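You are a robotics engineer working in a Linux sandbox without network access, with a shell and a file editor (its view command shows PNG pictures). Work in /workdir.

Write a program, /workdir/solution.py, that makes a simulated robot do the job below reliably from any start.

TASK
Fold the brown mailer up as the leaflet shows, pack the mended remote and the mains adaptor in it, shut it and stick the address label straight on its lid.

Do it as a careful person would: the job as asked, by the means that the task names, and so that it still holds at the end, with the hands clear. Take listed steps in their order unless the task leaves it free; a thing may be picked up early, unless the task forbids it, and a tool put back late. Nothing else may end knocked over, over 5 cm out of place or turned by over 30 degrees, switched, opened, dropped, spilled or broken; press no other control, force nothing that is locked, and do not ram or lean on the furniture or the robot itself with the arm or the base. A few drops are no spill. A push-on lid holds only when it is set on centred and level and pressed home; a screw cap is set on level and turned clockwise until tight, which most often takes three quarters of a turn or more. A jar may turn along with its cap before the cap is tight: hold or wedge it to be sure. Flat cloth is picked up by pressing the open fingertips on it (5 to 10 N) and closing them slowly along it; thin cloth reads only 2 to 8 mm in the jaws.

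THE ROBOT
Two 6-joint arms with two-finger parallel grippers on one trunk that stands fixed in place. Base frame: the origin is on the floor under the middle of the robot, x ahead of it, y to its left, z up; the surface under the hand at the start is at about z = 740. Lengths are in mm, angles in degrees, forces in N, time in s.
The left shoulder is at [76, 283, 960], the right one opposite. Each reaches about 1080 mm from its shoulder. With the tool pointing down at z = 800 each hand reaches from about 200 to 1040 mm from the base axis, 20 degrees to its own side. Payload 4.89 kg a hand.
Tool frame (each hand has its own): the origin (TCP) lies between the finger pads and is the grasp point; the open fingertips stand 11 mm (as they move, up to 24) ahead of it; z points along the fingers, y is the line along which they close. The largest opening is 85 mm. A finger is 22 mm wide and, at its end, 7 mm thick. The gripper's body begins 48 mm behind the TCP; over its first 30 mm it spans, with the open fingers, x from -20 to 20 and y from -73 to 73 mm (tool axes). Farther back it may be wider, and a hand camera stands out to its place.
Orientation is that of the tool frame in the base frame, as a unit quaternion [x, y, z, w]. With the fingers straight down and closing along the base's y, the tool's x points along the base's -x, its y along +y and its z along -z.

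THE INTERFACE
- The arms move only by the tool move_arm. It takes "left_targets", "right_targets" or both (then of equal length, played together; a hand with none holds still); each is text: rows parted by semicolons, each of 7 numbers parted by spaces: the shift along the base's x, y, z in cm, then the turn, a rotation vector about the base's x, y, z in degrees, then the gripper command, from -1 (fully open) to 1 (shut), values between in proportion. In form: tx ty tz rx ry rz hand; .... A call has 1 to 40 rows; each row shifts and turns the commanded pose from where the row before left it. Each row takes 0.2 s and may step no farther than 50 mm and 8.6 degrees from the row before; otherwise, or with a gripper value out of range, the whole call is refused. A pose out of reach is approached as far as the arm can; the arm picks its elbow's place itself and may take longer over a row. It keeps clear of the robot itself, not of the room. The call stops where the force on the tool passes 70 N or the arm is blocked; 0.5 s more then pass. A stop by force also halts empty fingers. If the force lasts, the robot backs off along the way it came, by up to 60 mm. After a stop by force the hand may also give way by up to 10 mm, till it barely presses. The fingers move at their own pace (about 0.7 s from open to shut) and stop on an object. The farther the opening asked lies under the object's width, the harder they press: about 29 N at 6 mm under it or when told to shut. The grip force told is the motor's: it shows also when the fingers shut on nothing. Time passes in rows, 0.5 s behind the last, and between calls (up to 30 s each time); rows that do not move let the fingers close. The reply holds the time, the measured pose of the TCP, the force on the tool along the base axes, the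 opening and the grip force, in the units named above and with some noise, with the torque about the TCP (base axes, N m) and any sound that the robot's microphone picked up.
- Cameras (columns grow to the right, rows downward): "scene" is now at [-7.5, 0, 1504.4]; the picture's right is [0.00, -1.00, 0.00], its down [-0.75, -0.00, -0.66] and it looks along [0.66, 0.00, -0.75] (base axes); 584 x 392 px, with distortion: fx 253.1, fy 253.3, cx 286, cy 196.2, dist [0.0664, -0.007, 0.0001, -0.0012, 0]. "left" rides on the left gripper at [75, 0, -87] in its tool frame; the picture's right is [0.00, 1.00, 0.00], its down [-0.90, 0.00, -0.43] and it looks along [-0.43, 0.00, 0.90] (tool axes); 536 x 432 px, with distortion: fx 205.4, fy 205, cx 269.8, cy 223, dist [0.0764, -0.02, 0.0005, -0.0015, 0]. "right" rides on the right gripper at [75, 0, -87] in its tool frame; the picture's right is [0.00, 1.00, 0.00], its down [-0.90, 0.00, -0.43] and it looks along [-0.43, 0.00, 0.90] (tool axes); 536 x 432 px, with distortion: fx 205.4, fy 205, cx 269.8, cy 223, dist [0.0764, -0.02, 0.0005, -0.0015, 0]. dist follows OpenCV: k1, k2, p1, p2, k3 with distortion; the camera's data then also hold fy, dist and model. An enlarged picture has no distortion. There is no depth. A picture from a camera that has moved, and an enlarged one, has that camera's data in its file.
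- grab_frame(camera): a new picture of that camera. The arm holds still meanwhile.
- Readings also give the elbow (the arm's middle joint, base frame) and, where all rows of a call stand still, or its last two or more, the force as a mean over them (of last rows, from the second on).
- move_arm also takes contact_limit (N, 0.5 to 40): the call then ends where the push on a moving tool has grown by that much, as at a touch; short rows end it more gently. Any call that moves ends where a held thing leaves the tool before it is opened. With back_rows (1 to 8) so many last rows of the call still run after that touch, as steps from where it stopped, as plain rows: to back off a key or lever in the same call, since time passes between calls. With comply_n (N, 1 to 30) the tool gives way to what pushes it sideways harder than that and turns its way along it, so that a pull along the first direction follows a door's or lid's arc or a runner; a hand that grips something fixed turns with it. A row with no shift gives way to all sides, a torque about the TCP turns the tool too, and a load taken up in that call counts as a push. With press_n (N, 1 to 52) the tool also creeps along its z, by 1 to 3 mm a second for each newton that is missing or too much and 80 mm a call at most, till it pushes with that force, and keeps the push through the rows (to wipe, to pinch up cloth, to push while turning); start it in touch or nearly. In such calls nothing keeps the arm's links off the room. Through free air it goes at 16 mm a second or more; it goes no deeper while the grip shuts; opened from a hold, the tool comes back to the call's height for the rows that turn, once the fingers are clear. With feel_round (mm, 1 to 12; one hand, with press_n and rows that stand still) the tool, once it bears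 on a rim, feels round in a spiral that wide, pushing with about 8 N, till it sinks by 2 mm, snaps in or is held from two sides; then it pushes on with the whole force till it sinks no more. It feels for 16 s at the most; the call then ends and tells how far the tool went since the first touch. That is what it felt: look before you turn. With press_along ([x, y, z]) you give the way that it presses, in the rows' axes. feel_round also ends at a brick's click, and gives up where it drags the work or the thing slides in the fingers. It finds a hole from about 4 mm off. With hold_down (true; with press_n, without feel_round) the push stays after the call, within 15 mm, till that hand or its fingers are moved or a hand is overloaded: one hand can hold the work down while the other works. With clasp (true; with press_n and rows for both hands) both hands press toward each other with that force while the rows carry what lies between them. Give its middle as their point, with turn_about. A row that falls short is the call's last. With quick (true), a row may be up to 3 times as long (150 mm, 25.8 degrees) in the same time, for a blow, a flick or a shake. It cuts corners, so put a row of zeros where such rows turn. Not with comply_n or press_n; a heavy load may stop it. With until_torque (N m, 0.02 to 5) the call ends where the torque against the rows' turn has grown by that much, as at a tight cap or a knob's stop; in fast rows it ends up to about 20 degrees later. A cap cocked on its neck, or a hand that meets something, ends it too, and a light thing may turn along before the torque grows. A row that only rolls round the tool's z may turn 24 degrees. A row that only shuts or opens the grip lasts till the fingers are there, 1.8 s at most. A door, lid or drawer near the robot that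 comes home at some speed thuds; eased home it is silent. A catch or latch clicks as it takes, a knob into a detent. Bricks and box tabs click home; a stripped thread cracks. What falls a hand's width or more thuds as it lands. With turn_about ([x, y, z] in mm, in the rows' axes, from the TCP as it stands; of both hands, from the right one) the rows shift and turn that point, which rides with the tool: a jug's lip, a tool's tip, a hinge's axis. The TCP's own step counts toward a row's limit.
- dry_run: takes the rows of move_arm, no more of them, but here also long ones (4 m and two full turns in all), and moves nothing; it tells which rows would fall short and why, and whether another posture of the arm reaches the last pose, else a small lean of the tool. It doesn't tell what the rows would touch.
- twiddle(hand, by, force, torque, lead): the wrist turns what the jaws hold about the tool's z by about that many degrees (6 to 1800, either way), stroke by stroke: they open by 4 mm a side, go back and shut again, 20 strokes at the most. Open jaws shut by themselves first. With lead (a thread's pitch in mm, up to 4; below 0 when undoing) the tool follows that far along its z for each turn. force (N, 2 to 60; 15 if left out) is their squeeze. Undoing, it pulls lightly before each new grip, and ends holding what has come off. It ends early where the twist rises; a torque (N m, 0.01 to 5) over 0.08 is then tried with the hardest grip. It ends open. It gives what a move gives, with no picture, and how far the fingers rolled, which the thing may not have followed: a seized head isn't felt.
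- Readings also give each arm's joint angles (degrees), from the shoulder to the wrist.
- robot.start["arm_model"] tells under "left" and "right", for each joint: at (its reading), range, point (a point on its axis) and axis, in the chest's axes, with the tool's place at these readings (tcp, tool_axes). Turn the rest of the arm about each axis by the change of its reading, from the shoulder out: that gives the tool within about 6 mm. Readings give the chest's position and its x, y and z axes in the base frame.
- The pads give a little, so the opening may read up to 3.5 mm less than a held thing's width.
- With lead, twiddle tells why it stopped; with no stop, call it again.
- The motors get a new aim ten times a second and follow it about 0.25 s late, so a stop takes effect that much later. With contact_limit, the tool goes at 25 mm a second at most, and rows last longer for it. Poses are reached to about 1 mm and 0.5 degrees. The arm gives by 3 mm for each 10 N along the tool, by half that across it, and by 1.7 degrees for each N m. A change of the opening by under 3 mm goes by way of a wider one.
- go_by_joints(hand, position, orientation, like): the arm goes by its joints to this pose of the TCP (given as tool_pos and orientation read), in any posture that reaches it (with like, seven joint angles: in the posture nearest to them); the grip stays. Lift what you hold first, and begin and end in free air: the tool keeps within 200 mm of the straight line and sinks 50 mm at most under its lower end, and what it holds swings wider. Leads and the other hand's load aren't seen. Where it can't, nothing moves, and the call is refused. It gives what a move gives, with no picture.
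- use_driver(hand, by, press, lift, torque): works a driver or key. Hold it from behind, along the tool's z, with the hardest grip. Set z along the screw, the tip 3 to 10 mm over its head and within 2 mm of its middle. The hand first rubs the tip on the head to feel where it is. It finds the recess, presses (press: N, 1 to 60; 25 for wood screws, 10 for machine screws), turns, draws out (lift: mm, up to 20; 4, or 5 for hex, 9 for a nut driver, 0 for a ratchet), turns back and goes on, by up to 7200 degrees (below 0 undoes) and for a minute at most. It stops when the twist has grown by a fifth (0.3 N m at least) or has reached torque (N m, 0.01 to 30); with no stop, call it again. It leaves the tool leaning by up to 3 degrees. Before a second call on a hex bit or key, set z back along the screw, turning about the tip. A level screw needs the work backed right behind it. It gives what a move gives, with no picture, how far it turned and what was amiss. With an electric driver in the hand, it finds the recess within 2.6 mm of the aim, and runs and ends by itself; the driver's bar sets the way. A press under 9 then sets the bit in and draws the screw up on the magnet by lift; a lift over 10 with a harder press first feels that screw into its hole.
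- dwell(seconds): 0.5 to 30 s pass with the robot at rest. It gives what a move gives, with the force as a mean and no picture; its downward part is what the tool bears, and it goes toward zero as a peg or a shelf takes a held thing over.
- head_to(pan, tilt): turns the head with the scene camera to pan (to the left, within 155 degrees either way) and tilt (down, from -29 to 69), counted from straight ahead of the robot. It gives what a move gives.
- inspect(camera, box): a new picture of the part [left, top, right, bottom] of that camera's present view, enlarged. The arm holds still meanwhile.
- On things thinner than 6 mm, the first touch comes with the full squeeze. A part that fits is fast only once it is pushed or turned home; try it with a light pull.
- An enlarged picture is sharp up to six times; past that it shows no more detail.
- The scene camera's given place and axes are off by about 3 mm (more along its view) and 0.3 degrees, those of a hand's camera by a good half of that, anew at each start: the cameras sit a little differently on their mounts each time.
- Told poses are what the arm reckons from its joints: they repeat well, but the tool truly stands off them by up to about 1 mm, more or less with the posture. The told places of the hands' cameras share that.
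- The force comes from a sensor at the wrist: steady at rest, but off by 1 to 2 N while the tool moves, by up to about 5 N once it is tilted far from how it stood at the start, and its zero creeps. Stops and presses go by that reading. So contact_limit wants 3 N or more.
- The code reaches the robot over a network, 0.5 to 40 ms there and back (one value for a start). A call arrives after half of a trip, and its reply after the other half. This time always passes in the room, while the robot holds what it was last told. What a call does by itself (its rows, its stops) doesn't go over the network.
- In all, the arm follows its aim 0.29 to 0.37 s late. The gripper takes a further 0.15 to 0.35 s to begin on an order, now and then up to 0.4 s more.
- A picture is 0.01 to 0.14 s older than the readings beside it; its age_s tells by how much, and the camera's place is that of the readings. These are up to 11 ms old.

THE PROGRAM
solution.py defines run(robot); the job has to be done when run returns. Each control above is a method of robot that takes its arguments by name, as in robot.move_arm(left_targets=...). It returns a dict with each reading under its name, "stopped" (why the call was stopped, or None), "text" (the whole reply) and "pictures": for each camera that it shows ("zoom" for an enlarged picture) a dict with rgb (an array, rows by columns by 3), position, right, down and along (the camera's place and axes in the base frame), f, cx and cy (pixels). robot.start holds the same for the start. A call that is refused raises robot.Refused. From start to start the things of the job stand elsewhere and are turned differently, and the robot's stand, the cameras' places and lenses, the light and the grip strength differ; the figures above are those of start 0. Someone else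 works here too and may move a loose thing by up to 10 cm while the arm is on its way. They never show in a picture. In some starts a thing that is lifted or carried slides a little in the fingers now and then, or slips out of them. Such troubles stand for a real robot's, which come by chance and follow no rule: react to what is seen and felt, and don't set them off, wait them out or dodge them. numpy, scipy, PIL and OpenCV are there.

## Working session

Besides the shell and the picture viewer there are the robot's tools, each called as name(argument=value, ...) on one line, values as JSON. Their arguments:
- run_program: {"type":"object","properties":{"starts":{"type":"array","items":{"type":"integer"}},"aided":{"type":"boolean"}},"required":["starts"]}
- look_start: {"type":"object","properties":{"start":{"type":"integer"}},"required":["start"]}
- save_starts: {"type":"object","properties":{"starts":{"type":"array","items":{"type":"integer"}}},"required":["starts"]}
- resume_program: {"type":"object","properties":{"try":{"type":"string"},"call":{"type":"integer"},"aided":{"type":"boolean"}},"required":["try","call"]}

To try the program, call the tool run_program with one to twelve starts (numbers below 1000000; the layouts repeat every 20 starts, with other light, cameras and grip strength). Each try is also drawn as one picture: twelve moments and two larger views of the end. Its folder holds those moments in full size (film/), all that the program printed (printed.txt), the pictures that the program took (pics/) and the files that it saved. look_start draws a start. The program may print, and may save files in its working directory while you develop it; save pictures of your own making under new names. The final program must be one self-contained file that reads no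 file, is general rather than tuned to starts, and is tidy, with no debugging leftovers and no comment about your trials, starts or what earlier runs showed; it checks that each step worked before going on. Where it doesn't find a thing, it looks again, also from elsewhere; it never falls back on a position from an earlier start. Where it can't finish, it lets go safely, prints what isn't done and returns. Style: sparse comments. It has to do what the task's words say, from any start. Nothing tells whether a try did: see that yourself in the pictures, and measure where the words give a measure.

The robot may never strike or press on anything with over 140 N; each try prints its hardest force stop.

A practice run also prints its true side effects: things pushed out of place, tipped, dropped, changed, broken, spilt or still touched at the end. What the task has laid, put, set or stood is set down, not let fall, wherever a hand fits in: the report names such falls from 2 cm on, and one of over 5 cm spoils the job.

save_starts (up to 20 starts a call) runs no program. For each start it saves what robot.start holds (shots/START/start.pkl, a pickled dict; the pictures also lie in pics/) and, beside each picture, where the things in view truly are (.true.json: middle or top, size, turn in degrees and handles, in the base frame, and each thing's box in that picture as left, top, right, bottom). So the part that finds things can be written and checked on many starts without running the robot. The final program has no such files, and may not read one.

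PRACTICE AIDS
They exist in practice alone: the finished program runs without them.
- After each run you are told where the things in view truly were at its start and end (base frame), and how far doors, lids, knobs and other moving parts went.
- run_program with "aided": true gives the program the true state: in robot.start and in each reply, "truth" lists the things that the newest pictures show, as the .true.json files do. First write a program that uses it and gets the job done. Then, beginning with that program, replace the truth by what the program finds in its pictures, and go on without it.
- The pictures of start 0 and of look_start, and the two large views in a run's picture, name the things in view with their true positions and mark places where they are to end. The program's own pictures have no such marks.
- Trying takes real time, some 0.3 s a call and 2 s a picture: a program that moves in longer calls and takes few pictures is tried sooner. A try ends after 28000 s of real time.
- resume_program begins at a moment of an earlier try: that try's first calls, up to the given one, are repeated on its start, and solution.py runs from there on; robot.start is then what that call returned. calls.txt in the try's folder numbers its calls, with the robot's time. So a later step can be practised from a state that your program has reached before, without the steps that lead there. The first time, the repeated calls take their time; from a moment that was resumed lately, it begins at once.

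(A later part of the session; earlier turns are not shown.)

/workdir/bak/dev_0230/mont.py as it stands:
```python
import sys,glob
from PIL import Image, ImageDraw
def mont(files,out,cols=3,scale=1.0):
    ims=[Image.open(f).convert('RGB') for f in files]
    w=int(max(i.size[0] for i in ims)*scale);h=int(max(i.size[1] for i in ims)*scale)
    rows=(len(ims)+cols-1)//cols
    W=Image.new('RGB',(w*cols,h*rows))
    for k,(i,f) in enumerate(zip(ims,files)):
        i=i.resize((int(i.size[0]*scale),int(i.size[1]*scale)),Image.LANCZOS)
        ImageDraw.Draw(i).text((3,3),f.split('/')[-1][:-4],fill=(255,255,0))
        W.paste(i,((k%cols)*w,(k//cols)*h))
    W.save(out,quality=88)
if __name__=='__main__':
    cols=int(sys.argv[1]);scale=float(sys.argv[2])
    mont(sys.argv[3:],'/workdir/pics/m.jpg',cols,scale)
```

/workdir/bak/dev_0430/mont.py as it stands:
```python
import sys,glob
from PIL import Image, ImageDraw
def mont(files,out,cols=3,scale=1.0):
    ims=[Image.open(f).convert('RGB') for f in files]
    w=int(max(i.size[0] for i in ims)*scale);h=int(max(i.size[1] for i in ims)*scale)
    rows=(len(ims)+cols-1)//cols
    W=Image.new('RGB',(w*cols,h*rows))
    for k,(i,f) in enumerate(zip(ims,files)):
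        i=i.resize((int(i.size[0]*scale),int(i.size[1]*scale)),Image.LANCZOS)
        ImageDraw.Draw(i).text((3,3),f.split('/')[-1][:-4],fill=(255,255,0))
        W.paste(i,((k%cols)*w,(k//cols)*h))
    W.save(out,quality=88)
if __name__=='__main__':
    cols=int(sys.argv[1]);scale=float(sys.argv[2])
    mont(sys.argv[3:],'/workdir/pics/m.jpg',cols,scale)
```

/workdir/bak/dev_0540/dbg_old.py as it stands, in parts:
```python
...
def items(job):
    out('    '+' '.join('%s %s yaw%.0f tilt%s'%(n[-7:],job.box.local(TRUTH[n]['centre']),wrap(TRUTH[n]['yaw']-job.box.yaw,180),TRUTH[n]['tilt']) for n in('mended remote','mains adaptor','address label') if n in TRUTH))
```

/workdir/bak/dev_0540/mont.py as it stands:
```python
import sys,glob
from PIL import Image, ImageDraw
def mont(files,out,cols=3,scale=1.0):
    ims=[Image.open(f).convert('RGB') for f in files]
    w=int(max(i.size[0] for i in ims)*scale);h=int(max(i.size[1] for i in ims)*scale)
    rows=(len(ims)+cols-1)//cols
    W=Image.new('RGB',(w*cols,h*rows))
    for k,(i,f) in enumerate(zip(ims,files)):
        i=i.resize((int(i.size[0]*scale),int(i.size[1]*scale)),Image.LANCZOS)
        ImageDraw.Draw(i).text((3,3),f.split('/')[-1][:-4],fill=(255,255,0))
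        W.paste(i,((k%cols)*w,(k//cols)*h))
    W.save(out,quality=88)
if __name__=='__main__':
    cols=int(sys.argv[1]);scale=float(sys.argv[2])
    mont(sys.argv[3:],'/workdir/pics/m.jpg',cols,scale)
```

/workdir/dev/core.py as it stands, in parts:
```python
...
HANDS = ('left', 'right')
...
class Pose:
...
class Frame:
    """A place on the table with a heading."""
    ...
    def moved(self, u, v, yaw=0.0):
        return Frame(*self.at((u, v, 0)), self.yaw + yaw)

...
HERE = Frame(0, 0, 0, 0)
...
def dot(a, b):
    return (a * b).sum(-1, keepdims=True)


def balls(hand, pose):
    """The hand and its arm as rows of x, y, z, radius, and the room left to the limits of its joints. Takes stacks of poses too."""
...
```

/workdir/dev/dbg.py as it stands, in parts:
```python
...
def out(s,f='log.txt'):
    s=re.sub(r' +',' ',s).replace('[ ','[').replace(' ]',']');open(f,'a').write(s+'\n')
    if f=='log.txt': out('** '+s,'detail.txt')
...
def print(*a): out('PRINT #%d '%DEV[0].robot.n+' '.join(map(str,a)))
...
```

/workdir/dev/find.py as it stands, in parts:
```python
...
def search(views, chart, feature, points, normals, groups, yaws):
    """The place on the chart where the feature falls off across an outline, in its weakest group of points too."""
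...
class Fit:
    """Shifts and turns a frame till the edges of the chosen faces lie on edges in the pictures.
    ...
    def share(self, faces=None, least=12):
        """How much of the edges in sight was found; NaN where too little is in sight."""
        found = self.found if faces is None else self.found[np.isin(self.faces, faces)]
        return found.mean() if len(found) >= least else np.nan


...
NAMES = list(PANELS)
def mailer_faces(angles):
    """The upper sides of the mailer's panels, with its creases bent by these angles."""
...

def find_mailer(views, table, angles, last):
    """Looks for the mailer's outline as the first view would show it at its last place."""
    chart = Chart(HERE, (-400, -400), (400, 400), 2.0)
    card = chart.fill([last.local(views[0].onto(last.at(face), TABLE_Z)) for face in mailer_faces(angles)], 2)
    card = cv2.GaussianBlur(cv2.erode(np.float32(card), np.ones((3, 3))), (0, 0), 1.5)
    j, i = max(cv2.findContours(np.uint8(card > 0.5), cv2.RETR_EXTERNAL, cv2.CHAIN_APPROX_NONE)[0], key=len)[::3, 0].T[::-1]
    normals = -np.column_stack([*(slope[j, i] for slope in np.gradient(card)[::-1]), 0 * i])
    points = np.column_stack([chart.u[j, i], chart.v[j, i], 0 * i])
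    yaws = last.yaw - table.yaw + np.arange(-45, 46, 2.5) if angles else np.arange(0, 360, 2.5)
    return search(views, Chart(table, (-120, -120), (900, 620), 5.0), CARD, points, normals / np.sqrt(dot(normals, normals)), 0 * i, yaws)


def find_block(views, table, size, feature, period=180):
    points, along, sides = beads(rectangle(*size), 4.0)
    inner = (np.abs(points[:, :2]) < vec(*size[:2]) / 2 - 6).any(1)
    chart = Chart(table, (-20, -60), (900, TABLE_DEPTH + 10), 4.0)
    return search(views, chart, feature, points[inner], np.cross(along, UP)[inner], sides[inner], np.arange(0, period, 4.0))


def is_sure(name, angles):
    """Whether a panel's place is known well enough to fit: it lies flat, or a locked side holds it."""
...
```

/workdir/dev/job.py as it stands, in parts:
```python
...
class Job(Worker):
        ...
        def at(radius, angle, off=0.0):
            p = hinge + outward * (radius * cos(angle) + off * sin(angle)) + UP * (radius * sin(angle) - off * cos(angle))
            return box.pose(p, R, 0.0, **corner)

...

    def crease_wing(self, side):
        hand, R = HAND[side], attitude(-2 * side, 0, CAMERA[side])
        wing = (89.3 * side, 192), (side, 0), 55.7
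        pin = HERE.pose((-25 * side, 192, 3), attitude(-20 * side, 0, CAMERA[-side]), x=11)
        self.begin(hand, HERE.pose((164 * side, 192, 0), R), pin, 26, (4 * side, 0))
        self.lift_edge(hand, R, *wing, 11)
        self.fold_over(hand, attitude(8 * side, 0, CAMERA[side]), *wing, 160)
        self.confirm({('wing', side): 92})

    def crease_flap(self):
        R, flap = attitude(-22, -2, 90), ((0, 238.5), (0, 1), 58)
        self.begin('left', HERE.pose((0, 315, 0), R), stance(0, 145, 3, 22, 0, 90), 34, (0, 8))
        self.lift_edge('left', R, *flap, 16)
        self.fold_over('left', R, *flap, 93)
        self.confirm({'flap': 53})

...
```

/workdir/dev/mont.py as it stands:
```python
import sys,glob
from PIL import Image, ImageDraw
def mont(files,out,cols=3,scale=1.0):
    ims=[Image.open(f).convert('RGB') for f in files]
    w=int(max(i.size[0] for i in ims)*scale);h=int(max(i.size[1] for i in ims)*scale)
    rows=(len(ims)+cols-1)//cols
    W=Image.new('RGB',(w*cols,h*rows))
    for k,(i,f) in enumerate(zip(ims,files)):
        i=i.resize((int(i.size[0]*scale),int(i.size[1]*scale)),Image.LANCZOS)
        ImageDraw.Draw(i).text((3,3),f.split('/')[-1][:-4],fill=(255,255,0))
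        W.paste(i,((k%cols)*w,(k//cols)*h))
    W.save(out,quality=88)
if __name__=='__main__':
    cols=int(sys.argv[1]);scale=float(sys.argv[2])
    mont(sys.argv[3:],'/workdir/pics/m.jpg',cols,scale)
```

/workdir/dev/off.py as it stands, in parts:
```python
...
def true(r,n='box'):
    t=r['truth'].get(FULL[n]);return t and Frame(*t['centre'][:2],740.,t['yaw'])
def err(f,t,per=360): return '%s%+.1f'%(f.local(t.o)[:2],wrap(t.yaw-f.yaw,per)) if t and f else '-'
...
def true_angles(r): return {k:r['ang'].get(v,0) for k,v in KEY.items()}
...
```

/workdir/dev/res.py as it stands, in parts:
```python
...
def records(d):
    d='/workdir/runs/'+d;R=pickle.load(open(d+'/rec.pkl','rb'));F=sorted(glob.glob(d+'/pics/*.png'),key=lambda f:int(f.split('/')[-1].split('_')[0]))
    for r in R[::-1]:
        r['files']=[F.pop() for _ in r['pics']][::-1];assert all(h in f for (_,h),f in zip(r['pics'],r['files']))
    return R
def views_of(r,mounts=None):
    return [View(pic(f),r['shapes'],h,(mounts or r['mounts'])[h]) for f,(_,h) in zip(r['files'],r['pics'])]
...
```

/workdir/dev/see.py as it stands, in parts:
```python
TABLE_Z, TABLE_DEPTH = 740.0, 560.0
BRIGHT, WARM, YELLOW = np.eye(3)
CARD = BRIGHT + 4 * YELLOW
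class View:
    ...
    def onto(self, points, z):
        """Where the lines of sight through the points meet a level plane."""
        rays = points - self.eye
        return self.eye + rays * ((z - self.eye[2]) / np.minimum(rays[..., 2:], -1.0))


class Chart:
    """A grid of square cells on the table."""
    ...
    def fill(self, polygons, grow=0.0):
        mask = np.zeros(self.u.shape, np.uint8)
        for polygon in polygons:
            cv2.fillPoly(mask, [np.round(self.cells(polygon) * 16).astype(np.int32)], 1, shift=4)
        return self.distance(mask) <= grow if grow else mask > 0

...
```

View /workdir/pics/m.jpg

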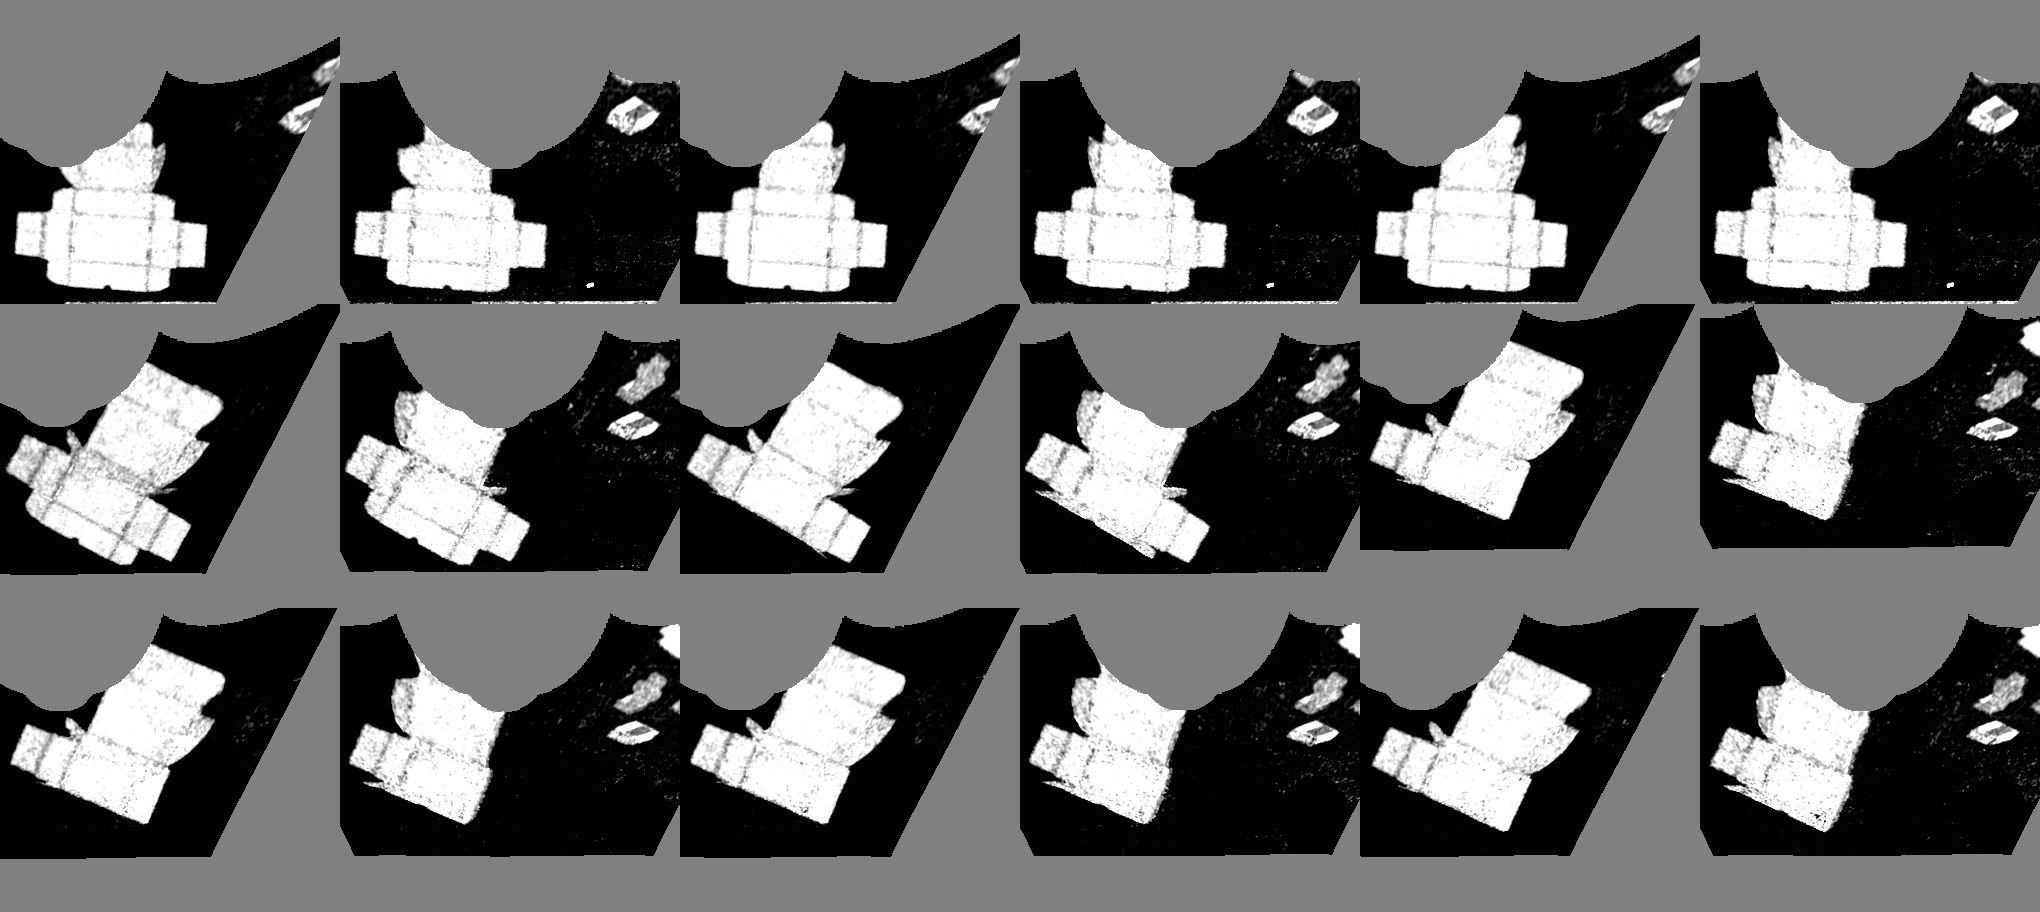

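```bash
cd /workdir/runs; grep -hE "!STOP|!#" 056_start*/log.txt | cut -c1-230 | head -30; grep -E "!STOP|!#" -c 056_start*/log.txt; grep -n -i "itself\|other arm" 056_start2/calls.txt | head -5 | cut -c1-300
```

```text
 !#265 raise_front/fold_over left hand out of reach, approached as far as the a: row 4 (row 4: the arm would meet the robot's body; short by 7.0 mm and 2.0 degrees)
 !#179 drag/drag/travel left hand out of reach, approached as far as the a: row 6 (row 6: the arm would meet the other arm; short by 29.0 mm and 1.0 degrees)
 !#297 raise_front/fold_over left hand out of reach, approached as far as the a: row 5 (row 5: the arm would meet the other arm; short by 4.0 mm and 1.0 degrees)
 !STOP #386 fold_side/lock_side stopped in row 4 (right hand): the force on the tool passed its limit at 70 N (the readings are from after the
 !#184 raise_back/travel left hand out of reach, approached as far as the a: row 7 (row 7: the arm would meet the other arm; short by 24.0 mm and 3.0 degrees)
 !#184 raise_back/travel right hand out of reach, approached as far as the : row 7 (row 7: the arm would meet the other arm; short by 24.0 mm and 2.0 degrees)
 !#189 raise_back/settle right hand out of reach, approached as far as the : row 1 (row 1: the arm would meet the other arm; short by 23.0 mm and 3.0 degrees)
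 !STOP #200 raise_back/pinch/grip stopped in row 2 (left hand): the arm was blocked (hand on the other arm); the commanded pose is now the measu
 !STOP #369 fold_side/lock_side stopped in row 4 (left hand): the force on the tool passed its limit at 70 N (the readings are from after the 
 !STOP #418 fold_side/lock_side stopped in row 4 (left hand): the force on the tool passed its limit at 70 N (the readings are from after the 
 !STOP #531 fold_side/lock_side stopped in row 3 (left hand): the force on the tool passed its limit at 70 N (the readings are from after the 
 !#184 raise_back/travel right hand out of reach, approached as far as the : row 7 (row 7: the arm would meet the other arm; short by 31.0 mm and 3.0 degrees)
 !#189 raise_back/settle right hand out of reach, approached as far as the : row 1 (row 1: the arm would meet the other arm; short by 15.0 mm and 1.0 degrees)
 !STOP #362 fold_side/lock_side stopped in row 4 (right hand): the force on the tool passed its limit at 72 N (the readings are from after the
 !STOP #478 fold_side/lock_side stopped in row 4 (right hand): the force on the tool passed its limit at 70 N (the readings are from after the
056_start1/log.txt:1
056_start12/log.txt:3
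056_start15/log.txt:5
056_start18/log.txt:2
056_start2/log.txt:2
056_start3/log.txt:2
056_start6/log.txt:0
056_start7/log.txt:0
```

```bash
cd /workdir/dev; cat > t13.py <<'E'
from off import *
import glob
for d in sorted(glob.glob('/workdir/runs/056_*')):
    d=d.split('/')[-1];R=records(d);o=[]
    for r in R:
        P={h:Pose(*r['tools'][h]) for h in HANDS};a,b=(balls(h,P[h])[0] for h in HANDS)
        D=np.linalg.norm(a[:,None,:3]-b[None,:,:3],axis=-1)-a[:,None,3]-b[None,:,3];i,j=np.unravel_index(D.argmin(),D.shape)
        if D.min()<32: o.append('#%d %s %.0f(%d,%d)'%(r['pics'][0][0],r['where'].split('/')[-2 if '/' in r['where'] else -1],D.min(),i,j))
    print(d,'; '.join(o))
E
python3 t13.py | cut -c1-600; cd ../runs; grep -E "^#(17[7-9]|180) " 056_start12/detail.txt | cut -c1-170;  grep -E "^#(29[5-8]) " 056_start12/detail.txt | cut -c1-170; grep -E "^#(18[3-9]|19[0-9]|200) " 056_start15/detail.txt | cut -c1-150
```

```text
056_start1 
056_start12 #181 drag 16(12,31); #245 raise_back 16(11,29); #278 raise_front 30(10,17); #288 raise_front 15(8,17)
056_start15 #186 raise_back 20(11,27); #230 raise_front 28(5,17)
056_start18 
056_start2 #230 raise_front 17(8,17)
056_start3 
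056_start6 
056_start7 
#179 t358 drag/drag/travel l[-130.9 13.3 116.2] F[1 0 0] g0.0 r[132.1 -0.2 90.4] F[-1 -1 1] g0.0 box[-0.6 -0.7]+0.2 
#180 t358 drag/drag/fix box[-0.6 -0.7]+0.2 
#295 t552 raise_front/lift_edge l[25.7 -120.5 42.8] F[-3 -11 3] g0.0 r[37.8 19.7 6.1] F[-4 3 39] g0.0 box[0.1 -0.6]-0.5 fW=40 
#296 t554 raise_front/lift_edge l[26.6 -140.9 5.4] F[-1 -1 0] g0.0 r[37.8 19.8 6.1] F[-5 2 39] g0.0 box[0.1 -0.6]-0.5 fW=14 
#297 t556 raise_front/fold_over l[-30.4 -138.9 7.6] F[-1 -1 -1] g0.0 r[37.7 19.6 6.1] F[-5 2 40] g0.0 box[-0. -0.7]-0.5 
#298 t560 raise_front/fold_over l[-30.6 -26.9 34.1] F[-1 -11 6] g0.0 r[38.5 20.2 5.9] F[-4 4 38] g0.0 box[0.6 0.]-0.5 LfE=-13 RfE=-13 fW=142 
#184 t326 raise_back/travel l[-36.4 -11.5 112.2] F[-1 0 1] g0.0 r[93.4 163.4 109.7] F[-1 -1 1] g40.8 box[-0.2 0.4]+0.2 
#185 t327 raise_back/fix box[-0.2 0.4]+0.2 
#188 t329 raise_back/settle r[92.7 163.6 126.8] F[0 -1 1] g40.8 box[-0.2 0.2]+0.2 
#189 t330 raise_back/settle r[92.7 163.4 126.7] F[0 -1 1] g40.8 box[-0.2 0.2]+0.2 
#190 t333 raise_back/hold/settle l[-36.4 -11.7 37.5] F[0 0 1] g0.0 box[-0.2 0.2]+0.2 
#191 t334 raise_back/hold/settle l[-26.1 -14.9 15.2] F[-1 0 1] g0.0 box[-0.2 0.2]+0.2 
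#192 t335 raise_back/hold l[-25.8 -15.2 7.5] F[-1 0 5] g0.0 box[-0.2 0.2]+0.2 
#193 t336 raise_back/hold/bear l[-25.9 -15.2 7.1] F[-4 1 16] g0.0 box[-0.2 0.2]+0.2 
#194 t338 raise_back/hold/bear l[-26.1 -15.1 7.1] F[-6 -1 29] g0.0 box[-0.2 0.2]+0.2 
#195 t339 raise_back/hold/push l[-26.1 -15.1 7.] F[-6 -1 34] g0.0 box[-0.2 0.2]+0.2 
#196 t340 raise_back/fix l[-25.8 -15.2 7.] F[-7 -1 34] g0.0 box[0.1 0.2]+0.2 
#198 t345 raise_back/settle l[-25.6 -15.7 7.] F[-6 -1 33] g0.0 r[93.3 162.9 32.5] F[0 -1 1] g40.8 box[0.2 -0.4]+0.2 
#199 t346 raise_back/settle l[-25.7 -15.7 6.9] F[1 -3 42] g0.0 r[88.9 173.6 15.2] F[0 0 1] g40.8 box[1. -0.9]+0.2 
#200 t348 raise_back/pinch/grip l[-26.1 -15.6 7.1] F[-2 -2 21] g0.0 r[90.3 173.3 16.6] F[-3 -2 1] g2.7 box[-0.4 -1.2]+0.2 RLidw=90 STOP row 2 (left ha
```

```bash
cd /workdir/runs; for d in 056_start1 056_start12 056_start2 056_start6; do echo == $d; grep -E "load\[" $d/detail.txt | sed -E 's/ t[0-9]+ / /; s/[lr]\[[^]]*\] F\[[^]]*\] //g; s/box\[[^]]*\][^ ]*//' | awk '{k=$0; sub(/.*load/,"",k); if(k!=p) print; p=k}' | cut -c1-110 | head -14; done; grep -E "^ +r\[|^ r\[|JUMP" 056_start*/log.txt | cut -c1-170 | head -30
```

```text
== 056_start1
#20 park/park/pick g42.0  load[0.3 -0. 18.5] tilt0 
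#21 park/travel/rise g42.0  load[0.8 0.3 18.5] tilt0 
#22 park/park/travel g42.0 g0.0  load[0.4 0.3 18.9] tilt0 
#23 park/set_down/settle g42.0  load[0.3 0. 18.9] tilt0 
#24 park/set_down/settle g42.0  load[0.3 -0.3 18.3] tilt0 
#25 park/set_down/touch g42.0  load[0.4 -0.6 19.1] tilt0 
#38 park/park/pick g44.0  load[0.4 0.3 22.8] tilt0 
#39 park/travel/rise g44.0  load[0.5 0.4 23.1] tilt0 
#40 park/park/travel g0.0 g44.0  load[0.7 0.8 22.8] tilt0 
#41 park/set_down/settle g44.0  load[0.6 1. 22.7] tilt0 
#42 park/set_down/settle g44.0  load[0.1 0.3 22.4] tilt0 
#43 park/set_down/touch g44.0  load[0.7 0.8 22.1] tilt0 
#431 pack/pick g42.0  load[-0.8 0.5 18.7] tilt0 
#432 pack/travel/rise g42.0  load[-1.3 0.4 19.] tilt0 
== 056_start12
#19 park/park/pick g42.0  load[0.7 0.1 18.7] tilt0 
#20 park/travel/rise g42.0  load[0.9 0. 23.9] tilt0 
#21 park/park/travel g0.0 g0.0  load[-5.1 -10.5 114.5] tilt2 STOP row 7 (right hand): the held thing left the 
#22 park/park/travel g0.0 g0.0  load[-230.5 -409.1 117.2] tilt2 
#23 park/park/travel g0.0 g0.0  load[-296.3 -378.7 117.2] tilt2 
#41 park/park/pick g42.0  load[0.2 0.4 17.1] tilt1 
#42 park/travel/rise g42.0  load[-0.7 -0.3 17.5] tilt1 
#43 park/park/travel g0.0 g42.0  load[-0.3 -0.1 17.6] tilt1 
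#44 park/set_down/settle g42.0  load[-0.2 0.8 17.5] tilt1 
#45 park/set_down/settle g42.0  load[0.3 -0. 17.1] tilt2 
#46 park/set_down/touch g42.0  load[-0.8 -0.1 16.8] tilt2 
#60 park/park/pick g44.1  load[1.9 0.4 23.] tilt0 
#61 park/travel/rise g44.1  load[1.3 -0.4 22.9] tilt0 
#62 park/park/travel g0.0 g44.1  load[1.7 -0. 23.4] tilt1 
== 056_start2
#20 park/park/pick g42.0  load[-0.5 0.4 18.3] tilt0 
#21 park/travel/rise g42.0  load[-0.6 0.2 19.3] tilt0 
#22 park/park/travel g0.0 g42.0  load[-1.4 -0.1 18.5] tilt0 
#23 park/set_down/settle g42.0  load[-1.1 -0.3 18.4] tilt0 
#24 park/set_down/touch g42.0  load[-1.5 -0.5 18.9] tilt0 
#37 park/park/pick g44.0  load[2.2 -0.6 22.] tilt0 
#38 park/travel/rise g44.0  load[2. -0.6 22.4] tilt0 
#39 park/park/travel g44.0 g0.0  load[2.2 -0.3 22.8] tilt1 
#40 park/set_down/settle g44.0  load[2. -0.1 22.5] tilt1 
#41 park/set_down/touch g44.0  load[2.1 -0.1 21.9] tilt0 STOP row 11 (left hand): the force on the tool change
#409 pack/pick g42.0  load[0.6 -0.7 19.5] tilt0 
#410 pack/travel/rise g42.0  load[1.1 -0.1 18.9] tilt0 
#411 pack/travel g0.0 g42.0  load[0.3 0.6 18.8] tilt17 
#412 pack/fix  load[0.7 -0. 18.8] tilt17 
== 056_start6
#20 park/park/pick g42.2  load[-0.2 -0.3 18.9] tilt0 
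#21 park/travel/rise g42.2  load[0.4 -0.2 19.1] tilt0 
#22 park/park/travel g42.2 g0.0  load[0.2 -0.4 19.1] tilt0 
#23 park/set_down/settle g42.2  load[-0.2 -0.3 19.6] tilt0 
#24 park/set_down/settle g42.2  load[-0.2 -0.2 19.8] tilt0 
#25 park/set_down/touch g42.2  load[-0.2 -0.3 19.8] tilt0 STOP row 11 (left hand): the force on the tool chang
#38 park/park/pick g43.9  load[3. -0.1 22.3] tilt0 
#39 park/travel/rise g43.9  load[3.3 -0.2 22.5] tilt0 
#40 park/park/travel g43.9 g0.0  load[3.4 -0.1 22.2] tilt1 
#41 park/set_down/settle g43.9  load[3.5 0.3 22.3] tilt1 
#42 park/set_down/settle g43.9  load[2.9 0.4 22.7] tilt0 
#43 park/set_down/touch g43.9  load[3.1 0.4 22.1] tilt0 STOP row 11 (left hand): the force on the tool changed
#395 pack/pick g42.2  load[1.5 0.3 19.3] tilt0 
#396 pack/travel/rise g42.2  load[1.3 0.4 18.8] tilt0 
056_start1/log.txt: r[1.7 23.9 11.]-90/0 a[363.6 240.2 11.]+25/0 l[229.1 336.8 75.]+24/0
056_start1/log.txt: r[1.7 24.9 11.]-90/0 a[-2.3 -18.9 14.]+90/0 l[229.1 336.8 75.]+24/0
056_start1/log.txt: r[2.3 25.9 11.]-89/0 a[-1.7 -18.9 14.]+91/0 l[235.6 329.7 75.]+23/0
056_start1/log.txt: JUMP #560 stick_label/let_go/see brown mailer [521.0, 169.0, 741.0]->[506.0, 164.0, 741.0] yaw -85.0->-92.0
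056_start1/log.txt: JUMP #560 stick_label/let_go/see mended remote [546.0, 170.0, 751.0]->[532.0, 162.0, 751.0] yaw -174.0->179.0
056_start1/log.txt: JUMP #560 stick_label/let_go/see mains adaptor [501.0, 170.0, 754.0]->[487.0, 167.0, 754.0] yaw 6.0->-1.0
056_start1/log.txt: r[1.1 26.1 11.]-89/0 a[-2.3 -19.1 14.]+91/0 l[19. -0.3 67.]+1/2
056_start1/log.txt: r[1.1 26.1 11.]-89/0 a[-2.3 -19.1 14.]+91/0 l[19. -0.3 66.]+1/2
056_start12/log.txt: JUMP #388 withdraw/rise/see brown mailer [510.0, -270.0, 742.0]->[504.0, -281.0, 875.0] yaw -108.0->-106.0
056_start12/log.txt: JUMP #390 overview/travel/see brown mailer [504.0, -281.0, 876.0]->[507.0, -321.0, 1028.0] yaw -106.0->-83.0
056_start12/log.txt: JUMP #394 overview/travel/see brown mailer [507.0, -321.0, 1028.0]->[440.0, -384.0, 1028.0] yaw -83.0->-84.0
056_start18/log.txt: JUMP #533 withdraw/rise/see brown mailer [509.0, 103.0, 742.0]->[508.0, 112.0, 741.0] yaw -79.0->-82.0
056_start2/log.txt: r[-0.1 22.8 11.]-90/0 a[-308.1 118.8 11.]-99/0 l[355.3 187. 75.]+35/0
056_start2/log.txt: JUMP #443 let_go/grip/see mains adaptor [512.0, -87.0, 772.0]->[507.0, -88.0, 754.0] yaw 23.0->24.0
056_start2/log.txt: r[-0.1 22.8 11.]-90/0 a[1.4 -22.3 14.]+91/0 l[355.3 187. 75.]+35/0
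056_start3/log.txt: JUMP #364 withdraw/rise/see brown mailer [518.0, -315.0, 742.0]->[509.0, -316.0, 741.0] yaw -111.0->-113.0
056_start3/log.txt: JUMP #480 withdraw/rise/see brown mailer [512.0, -316.0, 742.0]->[494.0, -318.0, 741.0] yaw -115.0->-115.0
056_start6/log.txt: JUMP #374 pick/settle/see mended remote [653.0, 362.0, 748.0]->[679.0, 293.0, 748.0] yaw 60.0->59.0
056_start6/log.txt: r[-0.7 26.4 11.]-90/0 a[-262.6 144.1 11.]+141/0 l[316.3 274.2 75.]+16/0
056_start6/log.txt: r[-0.7 26.4 11.]-90/0 a[-0.7 -17.1 14.]+90/0 l[316.3 274.2 75.]+16/0
056_start6/log.txt: r[0.1 27.3 11.]-89/0 a[-0.1 -17.5 14.]+90/0 l[319.8 265.9 75.]+15/0
056_start6/log.txt: r[-0.4 27.3 11.]-89/0 a[-1.1 -18. 14.]+90/0 l[18.5 5.2 68.]+2/0
056_start6/log.txt: r[-0.4 27.3 11.]-89/0 a[-1.1 -18. 14.]+90/0 l[18.5 5.2 66.]+2/2
056_start7/log.txt: r[0.7 23.5 11.]+90/0 a[-248.2 211.3 11.]+1/0 l[401.3 146.3 75.]+32/0
056_start7/log.txt: r[1. 24.5 11.]+90/0 a[0.3 -19.6 14.]-90/0 l[401.3 146.3 75.]+32/0
056_start7/log.txt: JUMP #438 shut_lid/see brown mailer [515.0, 85.0, 741.0]->[537.0, 93.0, 741.0] yaw -76.0->-74.0
056_start7/log.txt: JUMP #438 shut_lid/see mended remote [539.0, 90.0, 751.0]->[559.0, 98.0, 751.0] yaw 14.0->17.0
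056_start7/log.txt: JUMP #438 shut_lid/see mains adaptor [496.0, 80.0, 754.0]->[517.0, 86.0, 754.0] yaw -165.0->-163.0
056_start7/log.txt: JUMP #439 shut_lid/see brown mailer [537.0, 93.0, 741.0]->[555.0, 108.0, 741.0] yaw -74.0->-65.0
056_start7/log.txt: JUMP #439 shut_lid/see mended remote [559.0, 98.0, 751.0]->[575.0, 115.0, 751.0] yaw 17.0->25.0
```

```bash
cd /workdir/runs; ls 056_start12; grep -E "^#(45[0-9]|46[0-9]) " 056_start1/detail.txt | sed -E 's/ t[0-9]+ / /; s/box\[[^]]*\][^ ]*//' | cut -c1-190 | head -14; grep -E "^#(1[6-9]|2[0-3]) " 056_start12/detail.txt | cut -c1-220; cat 056_start12/printed.txt | head -20 | cut -c1-300
```

```text
calls.txt
detail.txt
film
film.png
log.txt
pics
printed.txt
rec.pkl
solution.py
#450 pack/pick/settle r[364.3 240.1 50.6] F[0 1 1] g67.6  
#451 pack/pick  
#453 pack/pick/settle r[364.3 240.1 39.8] F[0 1 0] g67.6  
#454 pack/pick/settle r[364.4 239.4 17.3] F[0 2 1] g67.6  
#455 pack/pick/grip r[364.4 239.5 12.5] F[0 1 0] g44.0  
#456 pack/pick r[364.3 239.5 42.3] F[0 1 -1] g44.0  load[-0.4 0.2 23.] tilt0 
#457 pack/travel/rise r[364.3 239.4 198.2] F[0 1 0] g0.0  load[-0.1 -0.4 211.2] tilt0 STOP row 4 (right hand): the held thing left the tool; the comma thud
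#458 pack/travel/rise r[364.4 239.5 198.3] F[0 1 0] g0.0  load[-0.1 -0.3 211.3] tilt0 
#459 pack/travel l[-199.7 -167. 299.9] F[0 0 1] g0.0 r[0.4 -18.2 198.] F[0 1 0] g0.0  load[366.2 -268.7 191.6] tilt0 
#460 check_load/seek/travel l[265.4 155.6 330.1] F[1 0 1] g0.0 r[468.6 288.1 328.4] F[0 1 0] g0.0  
#461 pack/check_load/seek  
#464 overview/travel l[-99.3 -43.3 300.5] F[0 0 1] g0.0 r[101.4 124.7 300.8] F[0 1 0] g0.0  
#465 overview  
#468 pack/pick/travel l[-255.5 -57.4 320.5] F[1 0 0] g0.0 r[364. 240.7 198.2] F[0 1 0] g66.8  
#16 t41 park/pick/settle r[-276. 100.6 40.4] F[0 0 0] g66.7 box[0.3 -1.1]-0.0 
#17 t43 park/pick/settle r[-276. 100.7 10.1] F[0 0 1] g66.7 box[0.3 -1.1]-0.0 
#18 t45 park/pick/grip r[-276. 100.7 4.9] F[0 0 0] g42.0 box[0.3 -1.1]-0.0 
#19 t46 park/park/pick r[-276.4 100.6 34.7] F[0 0 -1] g42.0 box[0.3 -1.1]-0.0 load[0.7 0.1 18.7] tilt0 
#20 t48 park/travel/rise r[-276.6 100.5 101.9] F[0 0 -1] g42.0 box[0.3 -1.1]-0.0 load[0.9 0. 23.9] tilt0 
#21 t49 park/park/travel l[-637.7 462. 320.7] F[1 -1 -1] g0.0 r[-234.5 70.2 100.4] F[0 0 0] g0.0 box[0.3 -1.1]-0.0 load[-5.1 -10.5 114.5] tilt2 STOP row 7 (right hand): the held thing left the tool; the comma 
#22 t58 park/park/travel l[-637.9 462.3 320.4] F[0 0 0] g0.0 r[138.1 -200.2 99.8] F[0 0 0] g0.0 box[0.3 -1.1]-0.0 load[-230.5 -409.1 117.2] tilt2 
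#23 t59 park/park/travel l[-638. 462.2 320.3] F[0 0 0] g0.0 r[147.1 -207.1 99.9] F[0 0 0] g0.0 box[0.3 -1.1]-0.0 load[-296.3 -378.7 117.2] tilt2 
solution.py:523: RuntimeWarning: invalid value encountered in divide
  return search(views, Chart(table, (-120, -120), (900, 620), 5.0), CARD, points, normals / np.sqrt(dot(normals, normals)), 0 * i, yaws)
```

```bash
cd /workdir/runs; for d in 056_start2 056_start7 056_start6; do grep -E "pack/(set_down|fix)|set_down/let_go|let_go/grip" $d/detail.txt | grep -E "^#(3[89]|4)[0-9]" | sed -E 's/ t[0-9]+ / /' | cut -c1-150 | head -11; echo; done
```

```text
#42 set_down/let_go/grip l[-234.4 218.2 16.1] F[0 0 0] g63.3 box[-0.5 0.3]-0.2 
#43 park/set_down/let_go l[-235.4 217.7 101.5] F[0 0 -1] g63.3 box[-0.5 0.3]-0.2 
#412 pack/fix box[-1. 0.1]+0.1 load[0.7 -0. 18.8] tilt17 
#415 pack/set_down/settle r[-0.7 25.2 33.8] F[0 -1 0] g42.0 box[-0.5 1.2]+0.1 load[1. 0.5 18.5] tilt17 
#416 pack/set_down/touch r[-0.9 25.1 14.2] F[0 -1 1] g42.0 box[-0.5 1.2]+0.1 load[1.2 0.6 19.] tilt17 STOP row 11 (right hand): the force on the tool 
#417 set_down/let_go/grip r[-0.9 24.6 15.7] F[0 -1 1] g51.2 box[-0.5 1.2]+0.1 
#418 pack/set_down/let_go r[-0.6 -0.4 96.3] F[0 -1 0] g51.2 box[-0.5 1.2]+0.1 
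#437 pack/fix box[-1. -0.1]+0.2 load[-0.8 -0.4 22.4] tilt4 
#440 pack/set_down/settle l[0.4 -18.4 41.] F[0 -1 -1] g44.0 box[-1.4 -0.6]+0.0 load[-1.2 -0.7 22.8] tilt4 
#441 pack/set_down/settle l[-0.5 -18. 39.5] F[0 -1 -1] g44.0 box[-1.4 -0.6]+0.0 load[-1.2 -0.7 23.3] tilt3 
#442 pack/set_down/touch l[-0.1 -17.8 32.7] F[0 -1 2] g44.0 box[-1.4 -0.6]+0.0 load[-1.2 0. 22.4] tilt3 STOP row 7 (left hand): the force on the tool 

#42 set_down/let_go/grip l[-255.3 215.2 14.9] F[0 0 0] g63.2 box[-0.9 0.1]+0.2 
#43 park/set_down/let_go l[-255.5 214.9 100.] F[0 0 0] g63.2 box[-0.9 0.1]+0.2 
#395 pack/fix box[-0.2 0.9]+0.2 load[-0.5 0.5 22.5] tilt4 
#398 pack/set_down/settle l[-0. -17.2 40.4] F[0 0 -1] g44.0 box[-0.5 1.2]-0.3 load[0.1 -0.2 23.2] tilt4 
#399 pack/set_down/settle l[-0.2 -18.1 39.6] F[-1 0 -1] g44.0 box[-0.5 1.2]-0.3 load[0.2 -0.4 22.4] tilt4 
#400 pack/set_down/touch l[-0.1 -18.1 21.2] F[0 0 0] g44.0 box[-0.5 1.2]-0.3 load[0.3 -0.3 23.] tilt4 STOP row 11 (left hand): the force on the tool c
#401 set_down/let_go/grip l[-0.1 -18. 22.7] F[0 0 0] g52.4 box[-0.5 1.2]-0.3 
#402 pack/set_down/let_go l[-0.3 -12.2 107.7] F[0 -1 0] g52.4 box[-0.5 1.2]-0.3 
#425 raise_lid/let_go/grip l[-106.3 -9.6 65.7] F[-2 -1 13] g0.0 r[89.3 40. 135.4] F[-2 0 3] g30.0 box[0.9 -0.]-0.9 Lid=-12 

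#44 set_down/let_go/grip l[-321.7 123.3 16.3] F[0 0 1] g63.2 box[-0.5 -1.8]+0.0 
#45 park/set_down/let_go l[-321.4 123.3 101.7] F[0 0 0] g63.2 box[-0.5 -1.8]+0.0 
#398 pack/fix box[-0.8 -0.9]+0.4 load[0.4 -0.3 18.4] tilt17 
#401 pack/set_down/settle l[-0.2 26.5 34.2] F[1 0 0] g42.2 box[-0.4 -1.4]+0.6 load[0.4 0.2 19.1] tilt17 
#402 pack/set_down/settle l[-0.4 25.6 34.1] F[1 0 0] g42.2 box[-0.4 -1.4]+0.6 load[0.6 0.2 19.] tilt17 
#403 pack/set_down/touch l[-0.3 25.9 13.7] F[1 0 1] g42.2 box[-0.4 -1.4]+0.6 load[0.7 0.1 18.6] tilt17 
#404 set_down/let_go/grip l[-0.3 25.3 14.4] F[1 0 1] g51.3 box[-0.6 0.8]-0.4 
#405 pack/set_down/let_go l[-0.4 -0.1 95.6] F[1 0 0] g51.3 box[-0.6 0.8]-0.4 
#425 pack/fix box[-0.4 -1.4]-0.1 load[2.5 -0. 22.] tilt4 
#428 pack/set_down/settle l[-0.8 -17.4 41.] F[0 0 0] g43.9 box[-0.7 -1.5]-0.2 load[2.5 -0.4 21.8] tilt4 
#429 pack/set_down/settle l[0. -18. 39.3] F[0 0 0] g43.9 box[-0.7 -1.5]-0.2 load[2.4 -0.2 21.1] tilt4 
```

```bash
cd /workdir/dev; cp -r /workdir/dev /workdir/bak/dev_0620; python3 - <<'E'
import re
s=open('find.py').read()
a=s.index('def find_mailer');b=s.index('def find_block')
s=s[:a]+'''def find_blank(views, table):
    """Looks for the flat mailer's outline all over the table."""
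    chart = Chart(HERE, (-400, -400), (400, 400), 2.0)
    card = cv2.GaussianBlur(cv2.erode(np.float32(chart.fill(mailer_faces({}), 2)), np.ones((3, 3))), (0, 0), 1.5)
    j, i = max(cv2.findContours(np.uint8(card > 0.5), cv2.RETR_EXTERNAL, cv2.CHAIN_APPROX_NONE)[0], key=len)[::3, 0].T[::-1]
    normals = -np.column_stack([*(slope[j, i] for slope in np.gradient(card)[::-1]), 0 * i])
    points = np.column_stack([chart.u[j, i], chart.v[j, i], 0 * i])
    return search(views, Chart(table, (-120, -120), (900, 620), 5.0), CARD, points, normals / np.sqrt(dot(normals, normals) + 1e-12), 0 * i,
                  np.arange(0, 360, 2.5))[1]


class Silhouette:
    """Tells card from wood by its colour, and matches the mailer's shape to that."""

    def __init__(self, views, table):
        self.views, self.chart = views, Chart(table, (0, 0), (850, 760), 2.5)
        yellows = [view.read(self.chart.points()) @ YELLOW for view in views]
        self.cards = [np.nan_to_num(np.clip((y - np.nanpercentile(y[self.chart.v < TABLE_DEPTH], 35) - 0.045) / 0.025, -1, 1)) for y in yellows]

    def score(self, frame, faces):
        return sum(card[self.chart.fill([view.onto(frame.at(face), TABLE_Z) for face in faces])].sum() for view, card in zip(self.views, self.cards))

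    def place(self, frame, angles):
        faces = mailer_faces(angles)
        for step in (50, 25, 12, 6, 3):
            for _ in range(8):
                near = [frame] + [frame.moved(*step * k * way) for way in np.diag((1, 1, 0.3)) for k in (-1, 1)]
                frame = max(near, key=lambda place: self.score(place, faces))
                if frame is near[0]:
                    break
        return frame

    def bends(self, frame, angles, loose):
        """The angles with those of the loose creases read anew. Creases that are about flat are left out."""
        read = dict(angles)
        for name in loose * 2:
            trials = [0, *range(14, 120, 7), *range(-14, -85, -7)][:27 if name == 'lid' else 17]
            read[name] = max(trials, key=lambda a: self.score(frame, mailer_faces({**read, name: a})) - min(100, 4 * abs(a - angles.get(name, 0))))
        return {name: angle for name, angle in read.items() if name not in loose or abs(angle) > 14}


'''+s[b:]
open('find.py','w').write(s)
E
cat > t12.py <<'E'
from off import *
import glob
rng=np.random.default_rng(0)
L={'crease_wing':[('wing',1),('wing',-1)],'crease_flap':['flap'],'raise_back':['back','lid'],'raise_front':['front'],'fold_side':[('wall',1),('wall',-1)],'shut_lid':['lid','flap'],'press':['lid','flap']}
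for d in sys.argv[1:]:
    R=records(d);print('==',d)
    ov=[r for r in R if 'overview' in r['where'] and 'drag' not in r['where']]
    for r in ov:
        V=views_of(r);T=Frame(*r['table']);s=Silhouette(V,T);A=true_angles(r);f=true(r);w=r['where']
        ns=next((v for k,v in L.items() if k in w),[]);o=''
        for belief in (r['angles'],{k:v for k,v in r['angles'].items() if k not in ns}):
            g=f.moved(*rng.normal(0,1,3)*(45,45,10));t0=time.time()
            p=s.place(g,belief);B=s.bends(p,belief,ns);p=s.place(p,B);B=s.bends(p,B,ns)
            fit=Fit(V,p,mailer_faces(B),[k for k,n in enumerate(NAMES) if is_sure(n,r['angles'])],CARD)
            o+=' | %s %s>%s %.2f'%([B.get(n,0) for n in ns],err(p,f),err(fit.frame,f),fit.share())
        print(r['pics'][0][0],w.split('/')[0][-6:],[round(A[n]) for n in ns],re.sub(' +',' ',o),'%.1fs'%(time.time()-t0))
E
python3 t12.py 056_start1 056_start6 056_start7 | cut -c1-170
```

```text
== 056_start1
143 e_wing [95, 0]  | [98, 0] [ 0.2 -0.4]-0.7>[0.3 1. ]-0.9 0.96 | [98, 0] [-0.2 2.1]-0.9>[0.3 1. ]-0.9 0.96 0.6s
173 e_wing [95, 94]  | [91, 98] [0.1 0.9]-1.4>[0.5 0.7]-0.9 0.96 | [91, 98] [ 1.1 -0.4]-1.3>[0.5 0.7]-0.9 0.96 0.7s
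207 e_flap [53]  | [49] [1.1 0.8]-0.7>[0.6 0.2]-0.8 0.98 | [63] [ 0.6 -2.1]-0.4>[0.5 0.2]-0.8 0.98 0.5s
241 e_back [83, -66]  | [77, -63] [ 1.6 -0.4]-0.5>[1.2 0.1]-0.6 0.96 | [28, 28] [ 0.6 -0.2]-0.8>[1.3 0.1]-0.6 0.95 0.8s
273 _front [85]  | [84] [-0. -1.7]-0.1>[0.4 0. ]-0.7 0.97 | [84] [ 1.4 -0.1]-0.4>[0.5 0. ]-0.7 0.97 0.5s
338 d_side [90, 0]  | [91, 0] [1.1 1.9]+0.7>[-0.2 0.3]-0.1 0.95 | [91, 0] [0.6 0.9]+0.0>[-0.3 0.3]-0.1 0.95 0.5s
419 d_side [90, 90]  | [91, 91] [0.8 0.9]+0.3>[0.7 0.7]-0.1 0.95 | [98, 91] [-3.3 2. ]-1.3>[0.8 0.7]-0.1 0.86 0.7s
445 pack []  | [] [-0.5 1.7]-0.8>[0.6 0.7]-0.2 0.94 | [] [1.5 0.5]-0.1>[0.6 0.7]-0.2 0.94 0.3s
466 erview []  | [] [0.8 0.8]+0.3>[0.6 0.8]-0.2 0.93 | [] [-1.2 0.6]-0.9>[0.6 0.7]-0.2 0.93 0.3s
492 pack []  | [] [0.3 0.6]+0.5>[0.8 0.7]-0.2 0.92 | [] [0.7 1.6]-0.6>[0.8 0.7]-0.2 0.92 0.3s
536 ut_lid [91, 88]  | [91, 91] [-0.6 2.5]-0.6>[ 0.1 -0.3]-1.1 0.89 | [119, 49] [1.1 0.2]-1.3>[ 0.1 -0.2]-1.1 0.87 1.1s
595 _label [91, 88]  | [91, 91] [0.7 1.7]-0.6>[-1.3 -3. ]-1.0 0.74 | [119, 49] [0.6 1.8]-1.4>[ 0.2 -0.6]-1.2 0.77 0.8s
== 056_start6
113 e_wing [94, 0]  | [98, 0] [-0. -2.4]+0.4>[-0.5 -1.2]+0.3 0.97 | [98, 0] [-1.4 -0.6]-0.1>[-0.5 -1.2]+0.3 0.97 0.7s
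145 e_wing [94, 94]  | [98, 91] [-2.1 -2.1]-0.1>[-0.5 -1.3]+0.3 0.97 | [98, 98] [-0.6 -0.2]-0.2>[-0.5 -1.3]+0.3 0.97 0.7s
178 e_flap [53]  | [56] [-0.9 -2.7]-0.1>[-0.6 -1.4]+0.2 0.97 | [56] [ 0.1 -2.8]-0.1>[-0.6 -1.4]+0.2 0.97 0.5s
210 e_back [82, -67]  | [77, -63] [-0.4 -0.2]+0.4>[ 0.2 -1.7]+0.3 0.97 | [77, -63] [-0.7 -0.1]+0.8>[ 0.1 -1.7]+0.3 0.97 0.8s
240 _front [84]  | [84] [-0.6 -1.7]+0.2>[-0.1 -1.4]+0.3 0.96 | [84] [ 1.1 -2.1]+0.6>[-0.1 -1.4]+0.3 0.96 0.4s
305 d_side [90, 0]  | [91, 0] [-0. -0.5]-0.0>[-0.6 0.5]+0.5 0.96 | [91, 0] [ 1. -1.]+0.4>[-0.7 0.5]+0.5 0.95 0.6s
369 d_side [90, 90]  | [91, 91] [ 2. -1.2]+1.9>[ 0.1 -1.8]+0.6 0.94 | [91, 91] [-1.7 -2.6]+0.7>[ 0.1 -1.8]+0.6 0.94 0.5s
384 erview []  | [] [-2.4 -0.9]+0.5>[-0.8 -1. ]+0.4 0.96 | [] [-1.7 -1.8]+0.4>[-0.8 -1. ]+0.4 0.95 0.2s
409 pack []  | [] [ 0.4 -2.6]+0.4>[-0.4 -1.4]-0.1 0.95 | [] [ 0.9 -2.2]+0.5>[-0.4 -1.4]-0.2 0.95 0.2s
436 pack []  | [] [-0.5 -2.5]+0.3>[-0.4 -0.9]-0.3 0.91 | [] [-1.1 -2.4]+0.0>[-0.4 -1. ]-0.2 0.90 0.3s
481 ut_lid [91, 88]  | [91, 91] [-2.1 1. ]-0.5>[-0.7 -3.8]-0.1 0.75 | [119, 42] [-1. 0.4]+0.2>[-0.3 -3.1]-0.4 0.69 0.7s
485 ut_lid [91, 88]  | [91, 91] [-1.5 -2.3]-0.4>[-1.1 -1.2]+0.1 0.87 | [119, 56] [-1.1 -0.1]-0.8>[-1.1 -1.2]+0.1 0.88 0.6s
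544 _label [91, 88]  | [84, 84] [-0.7 -1. ]-0.2>[-0.3 0.8]-0.2 0.93 | [0, 0] [ 20.2 230.4]-25.8>[ 23.1 231.8]-26.6 0.61 0.7s
== 056_start7
92 e_wing [95, 0]  | [91, 0] [ 1. -0.5]+0.1>[-0.3 -0.3]+0.3 0.97 | [98, 0] [1. 0.5]+0.8>[-0.3 -0.3]+0.3 0.98 0.6s
124 e_wing [95, 94]  | [91, 98] [ 1.4 -0.6]+0.5>[-0.2 -0.1]+0.3 0.98 | [98, 98] [0. 1.6]+0.3>[-0.2 -0.1]+0.3 0.98 0.7s
159 e_flap [52]  | [56] [-1.2 0.3]-0.2>[-0.8 -0.3]+0.2 0.98 | [56] [-0.8 -0.9]-0.1>[-0.8 -0.3]+0.2 0.98 0.5s
192 e_back [82, -67]  | [77, -63] [-1.6 -0.1]+0.4>[-0.4 -0.1]+0.0 0.97 | [77, -63] [-2.4 -0.4]+0.2>[-0.4 -0.1]+0.0 0.97 0.8s
223 _front [84]  | [84] [0.4 1. ]+0.6>[0.3 0.9]+0.2 0.95 | [84] [0. 1.1]-0.3>[0.2 0.9]+0.2 0.95 0.5s
288 d_side [90, 0]  | [91, 0] [-1.4 0.5]+0.5>[-1.5 -1. ]-0.2 0.94 | [91, 0] [0.7 2.1]+0.8>[-1.5 -1. ]-0.2 0.94 0.6s
354 d_side [90, 90]  | [91, 91] [-0.1 1.3]-0.2>[0. 0.4]+0.2 0.91 | [91, 91] [1.3 2.1]+0.8>[0. 0.4]+0.3 0.91 0.7s
380 pack []  | [] [ 1. -0.2]+0.1>[-0.2 0.8]+0.2 0.94 | [] [-1.4 0.4]-0.7>[-0.2 0.8]+0.2 0.94 0.3s
406 pack []  | [] [-0.7 1.3]+0.0>[-0.3 0.6]+0.2 0.96 | [] [1. 1.2]-0.1>[-0.3 0.6]+0.2 0.96 0.3s
450 ut_lid [46, -4]  | [42, 0] [-1.5 -7.2]+0.2>[-0.3 -5.7]-0.4 0.84 | [0, 0] [14.2 61.8]-19.2>[ 9.5 63.7]-17.2 0.31 0.8s
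454 ut_lid [46, -4]  | [35, 0] [-1.4 -1.9]-1.4>[ 0.3 -0.2]-0.3 0.72 | [49, 70] [ -2.1 -13.1]+7.2>[ 0.4 -4.8]+0.2 0.73 1.0s
458 ut_lid [46, -4]  | [35, 0] [-3.5 0.5]+1.2>[ 0.3 -6.7]-0.1 0.81 | [35, 0] [1.4 4.6]+3.7>[-0.2 -1.5]+2.3 0.77 0.9s
```

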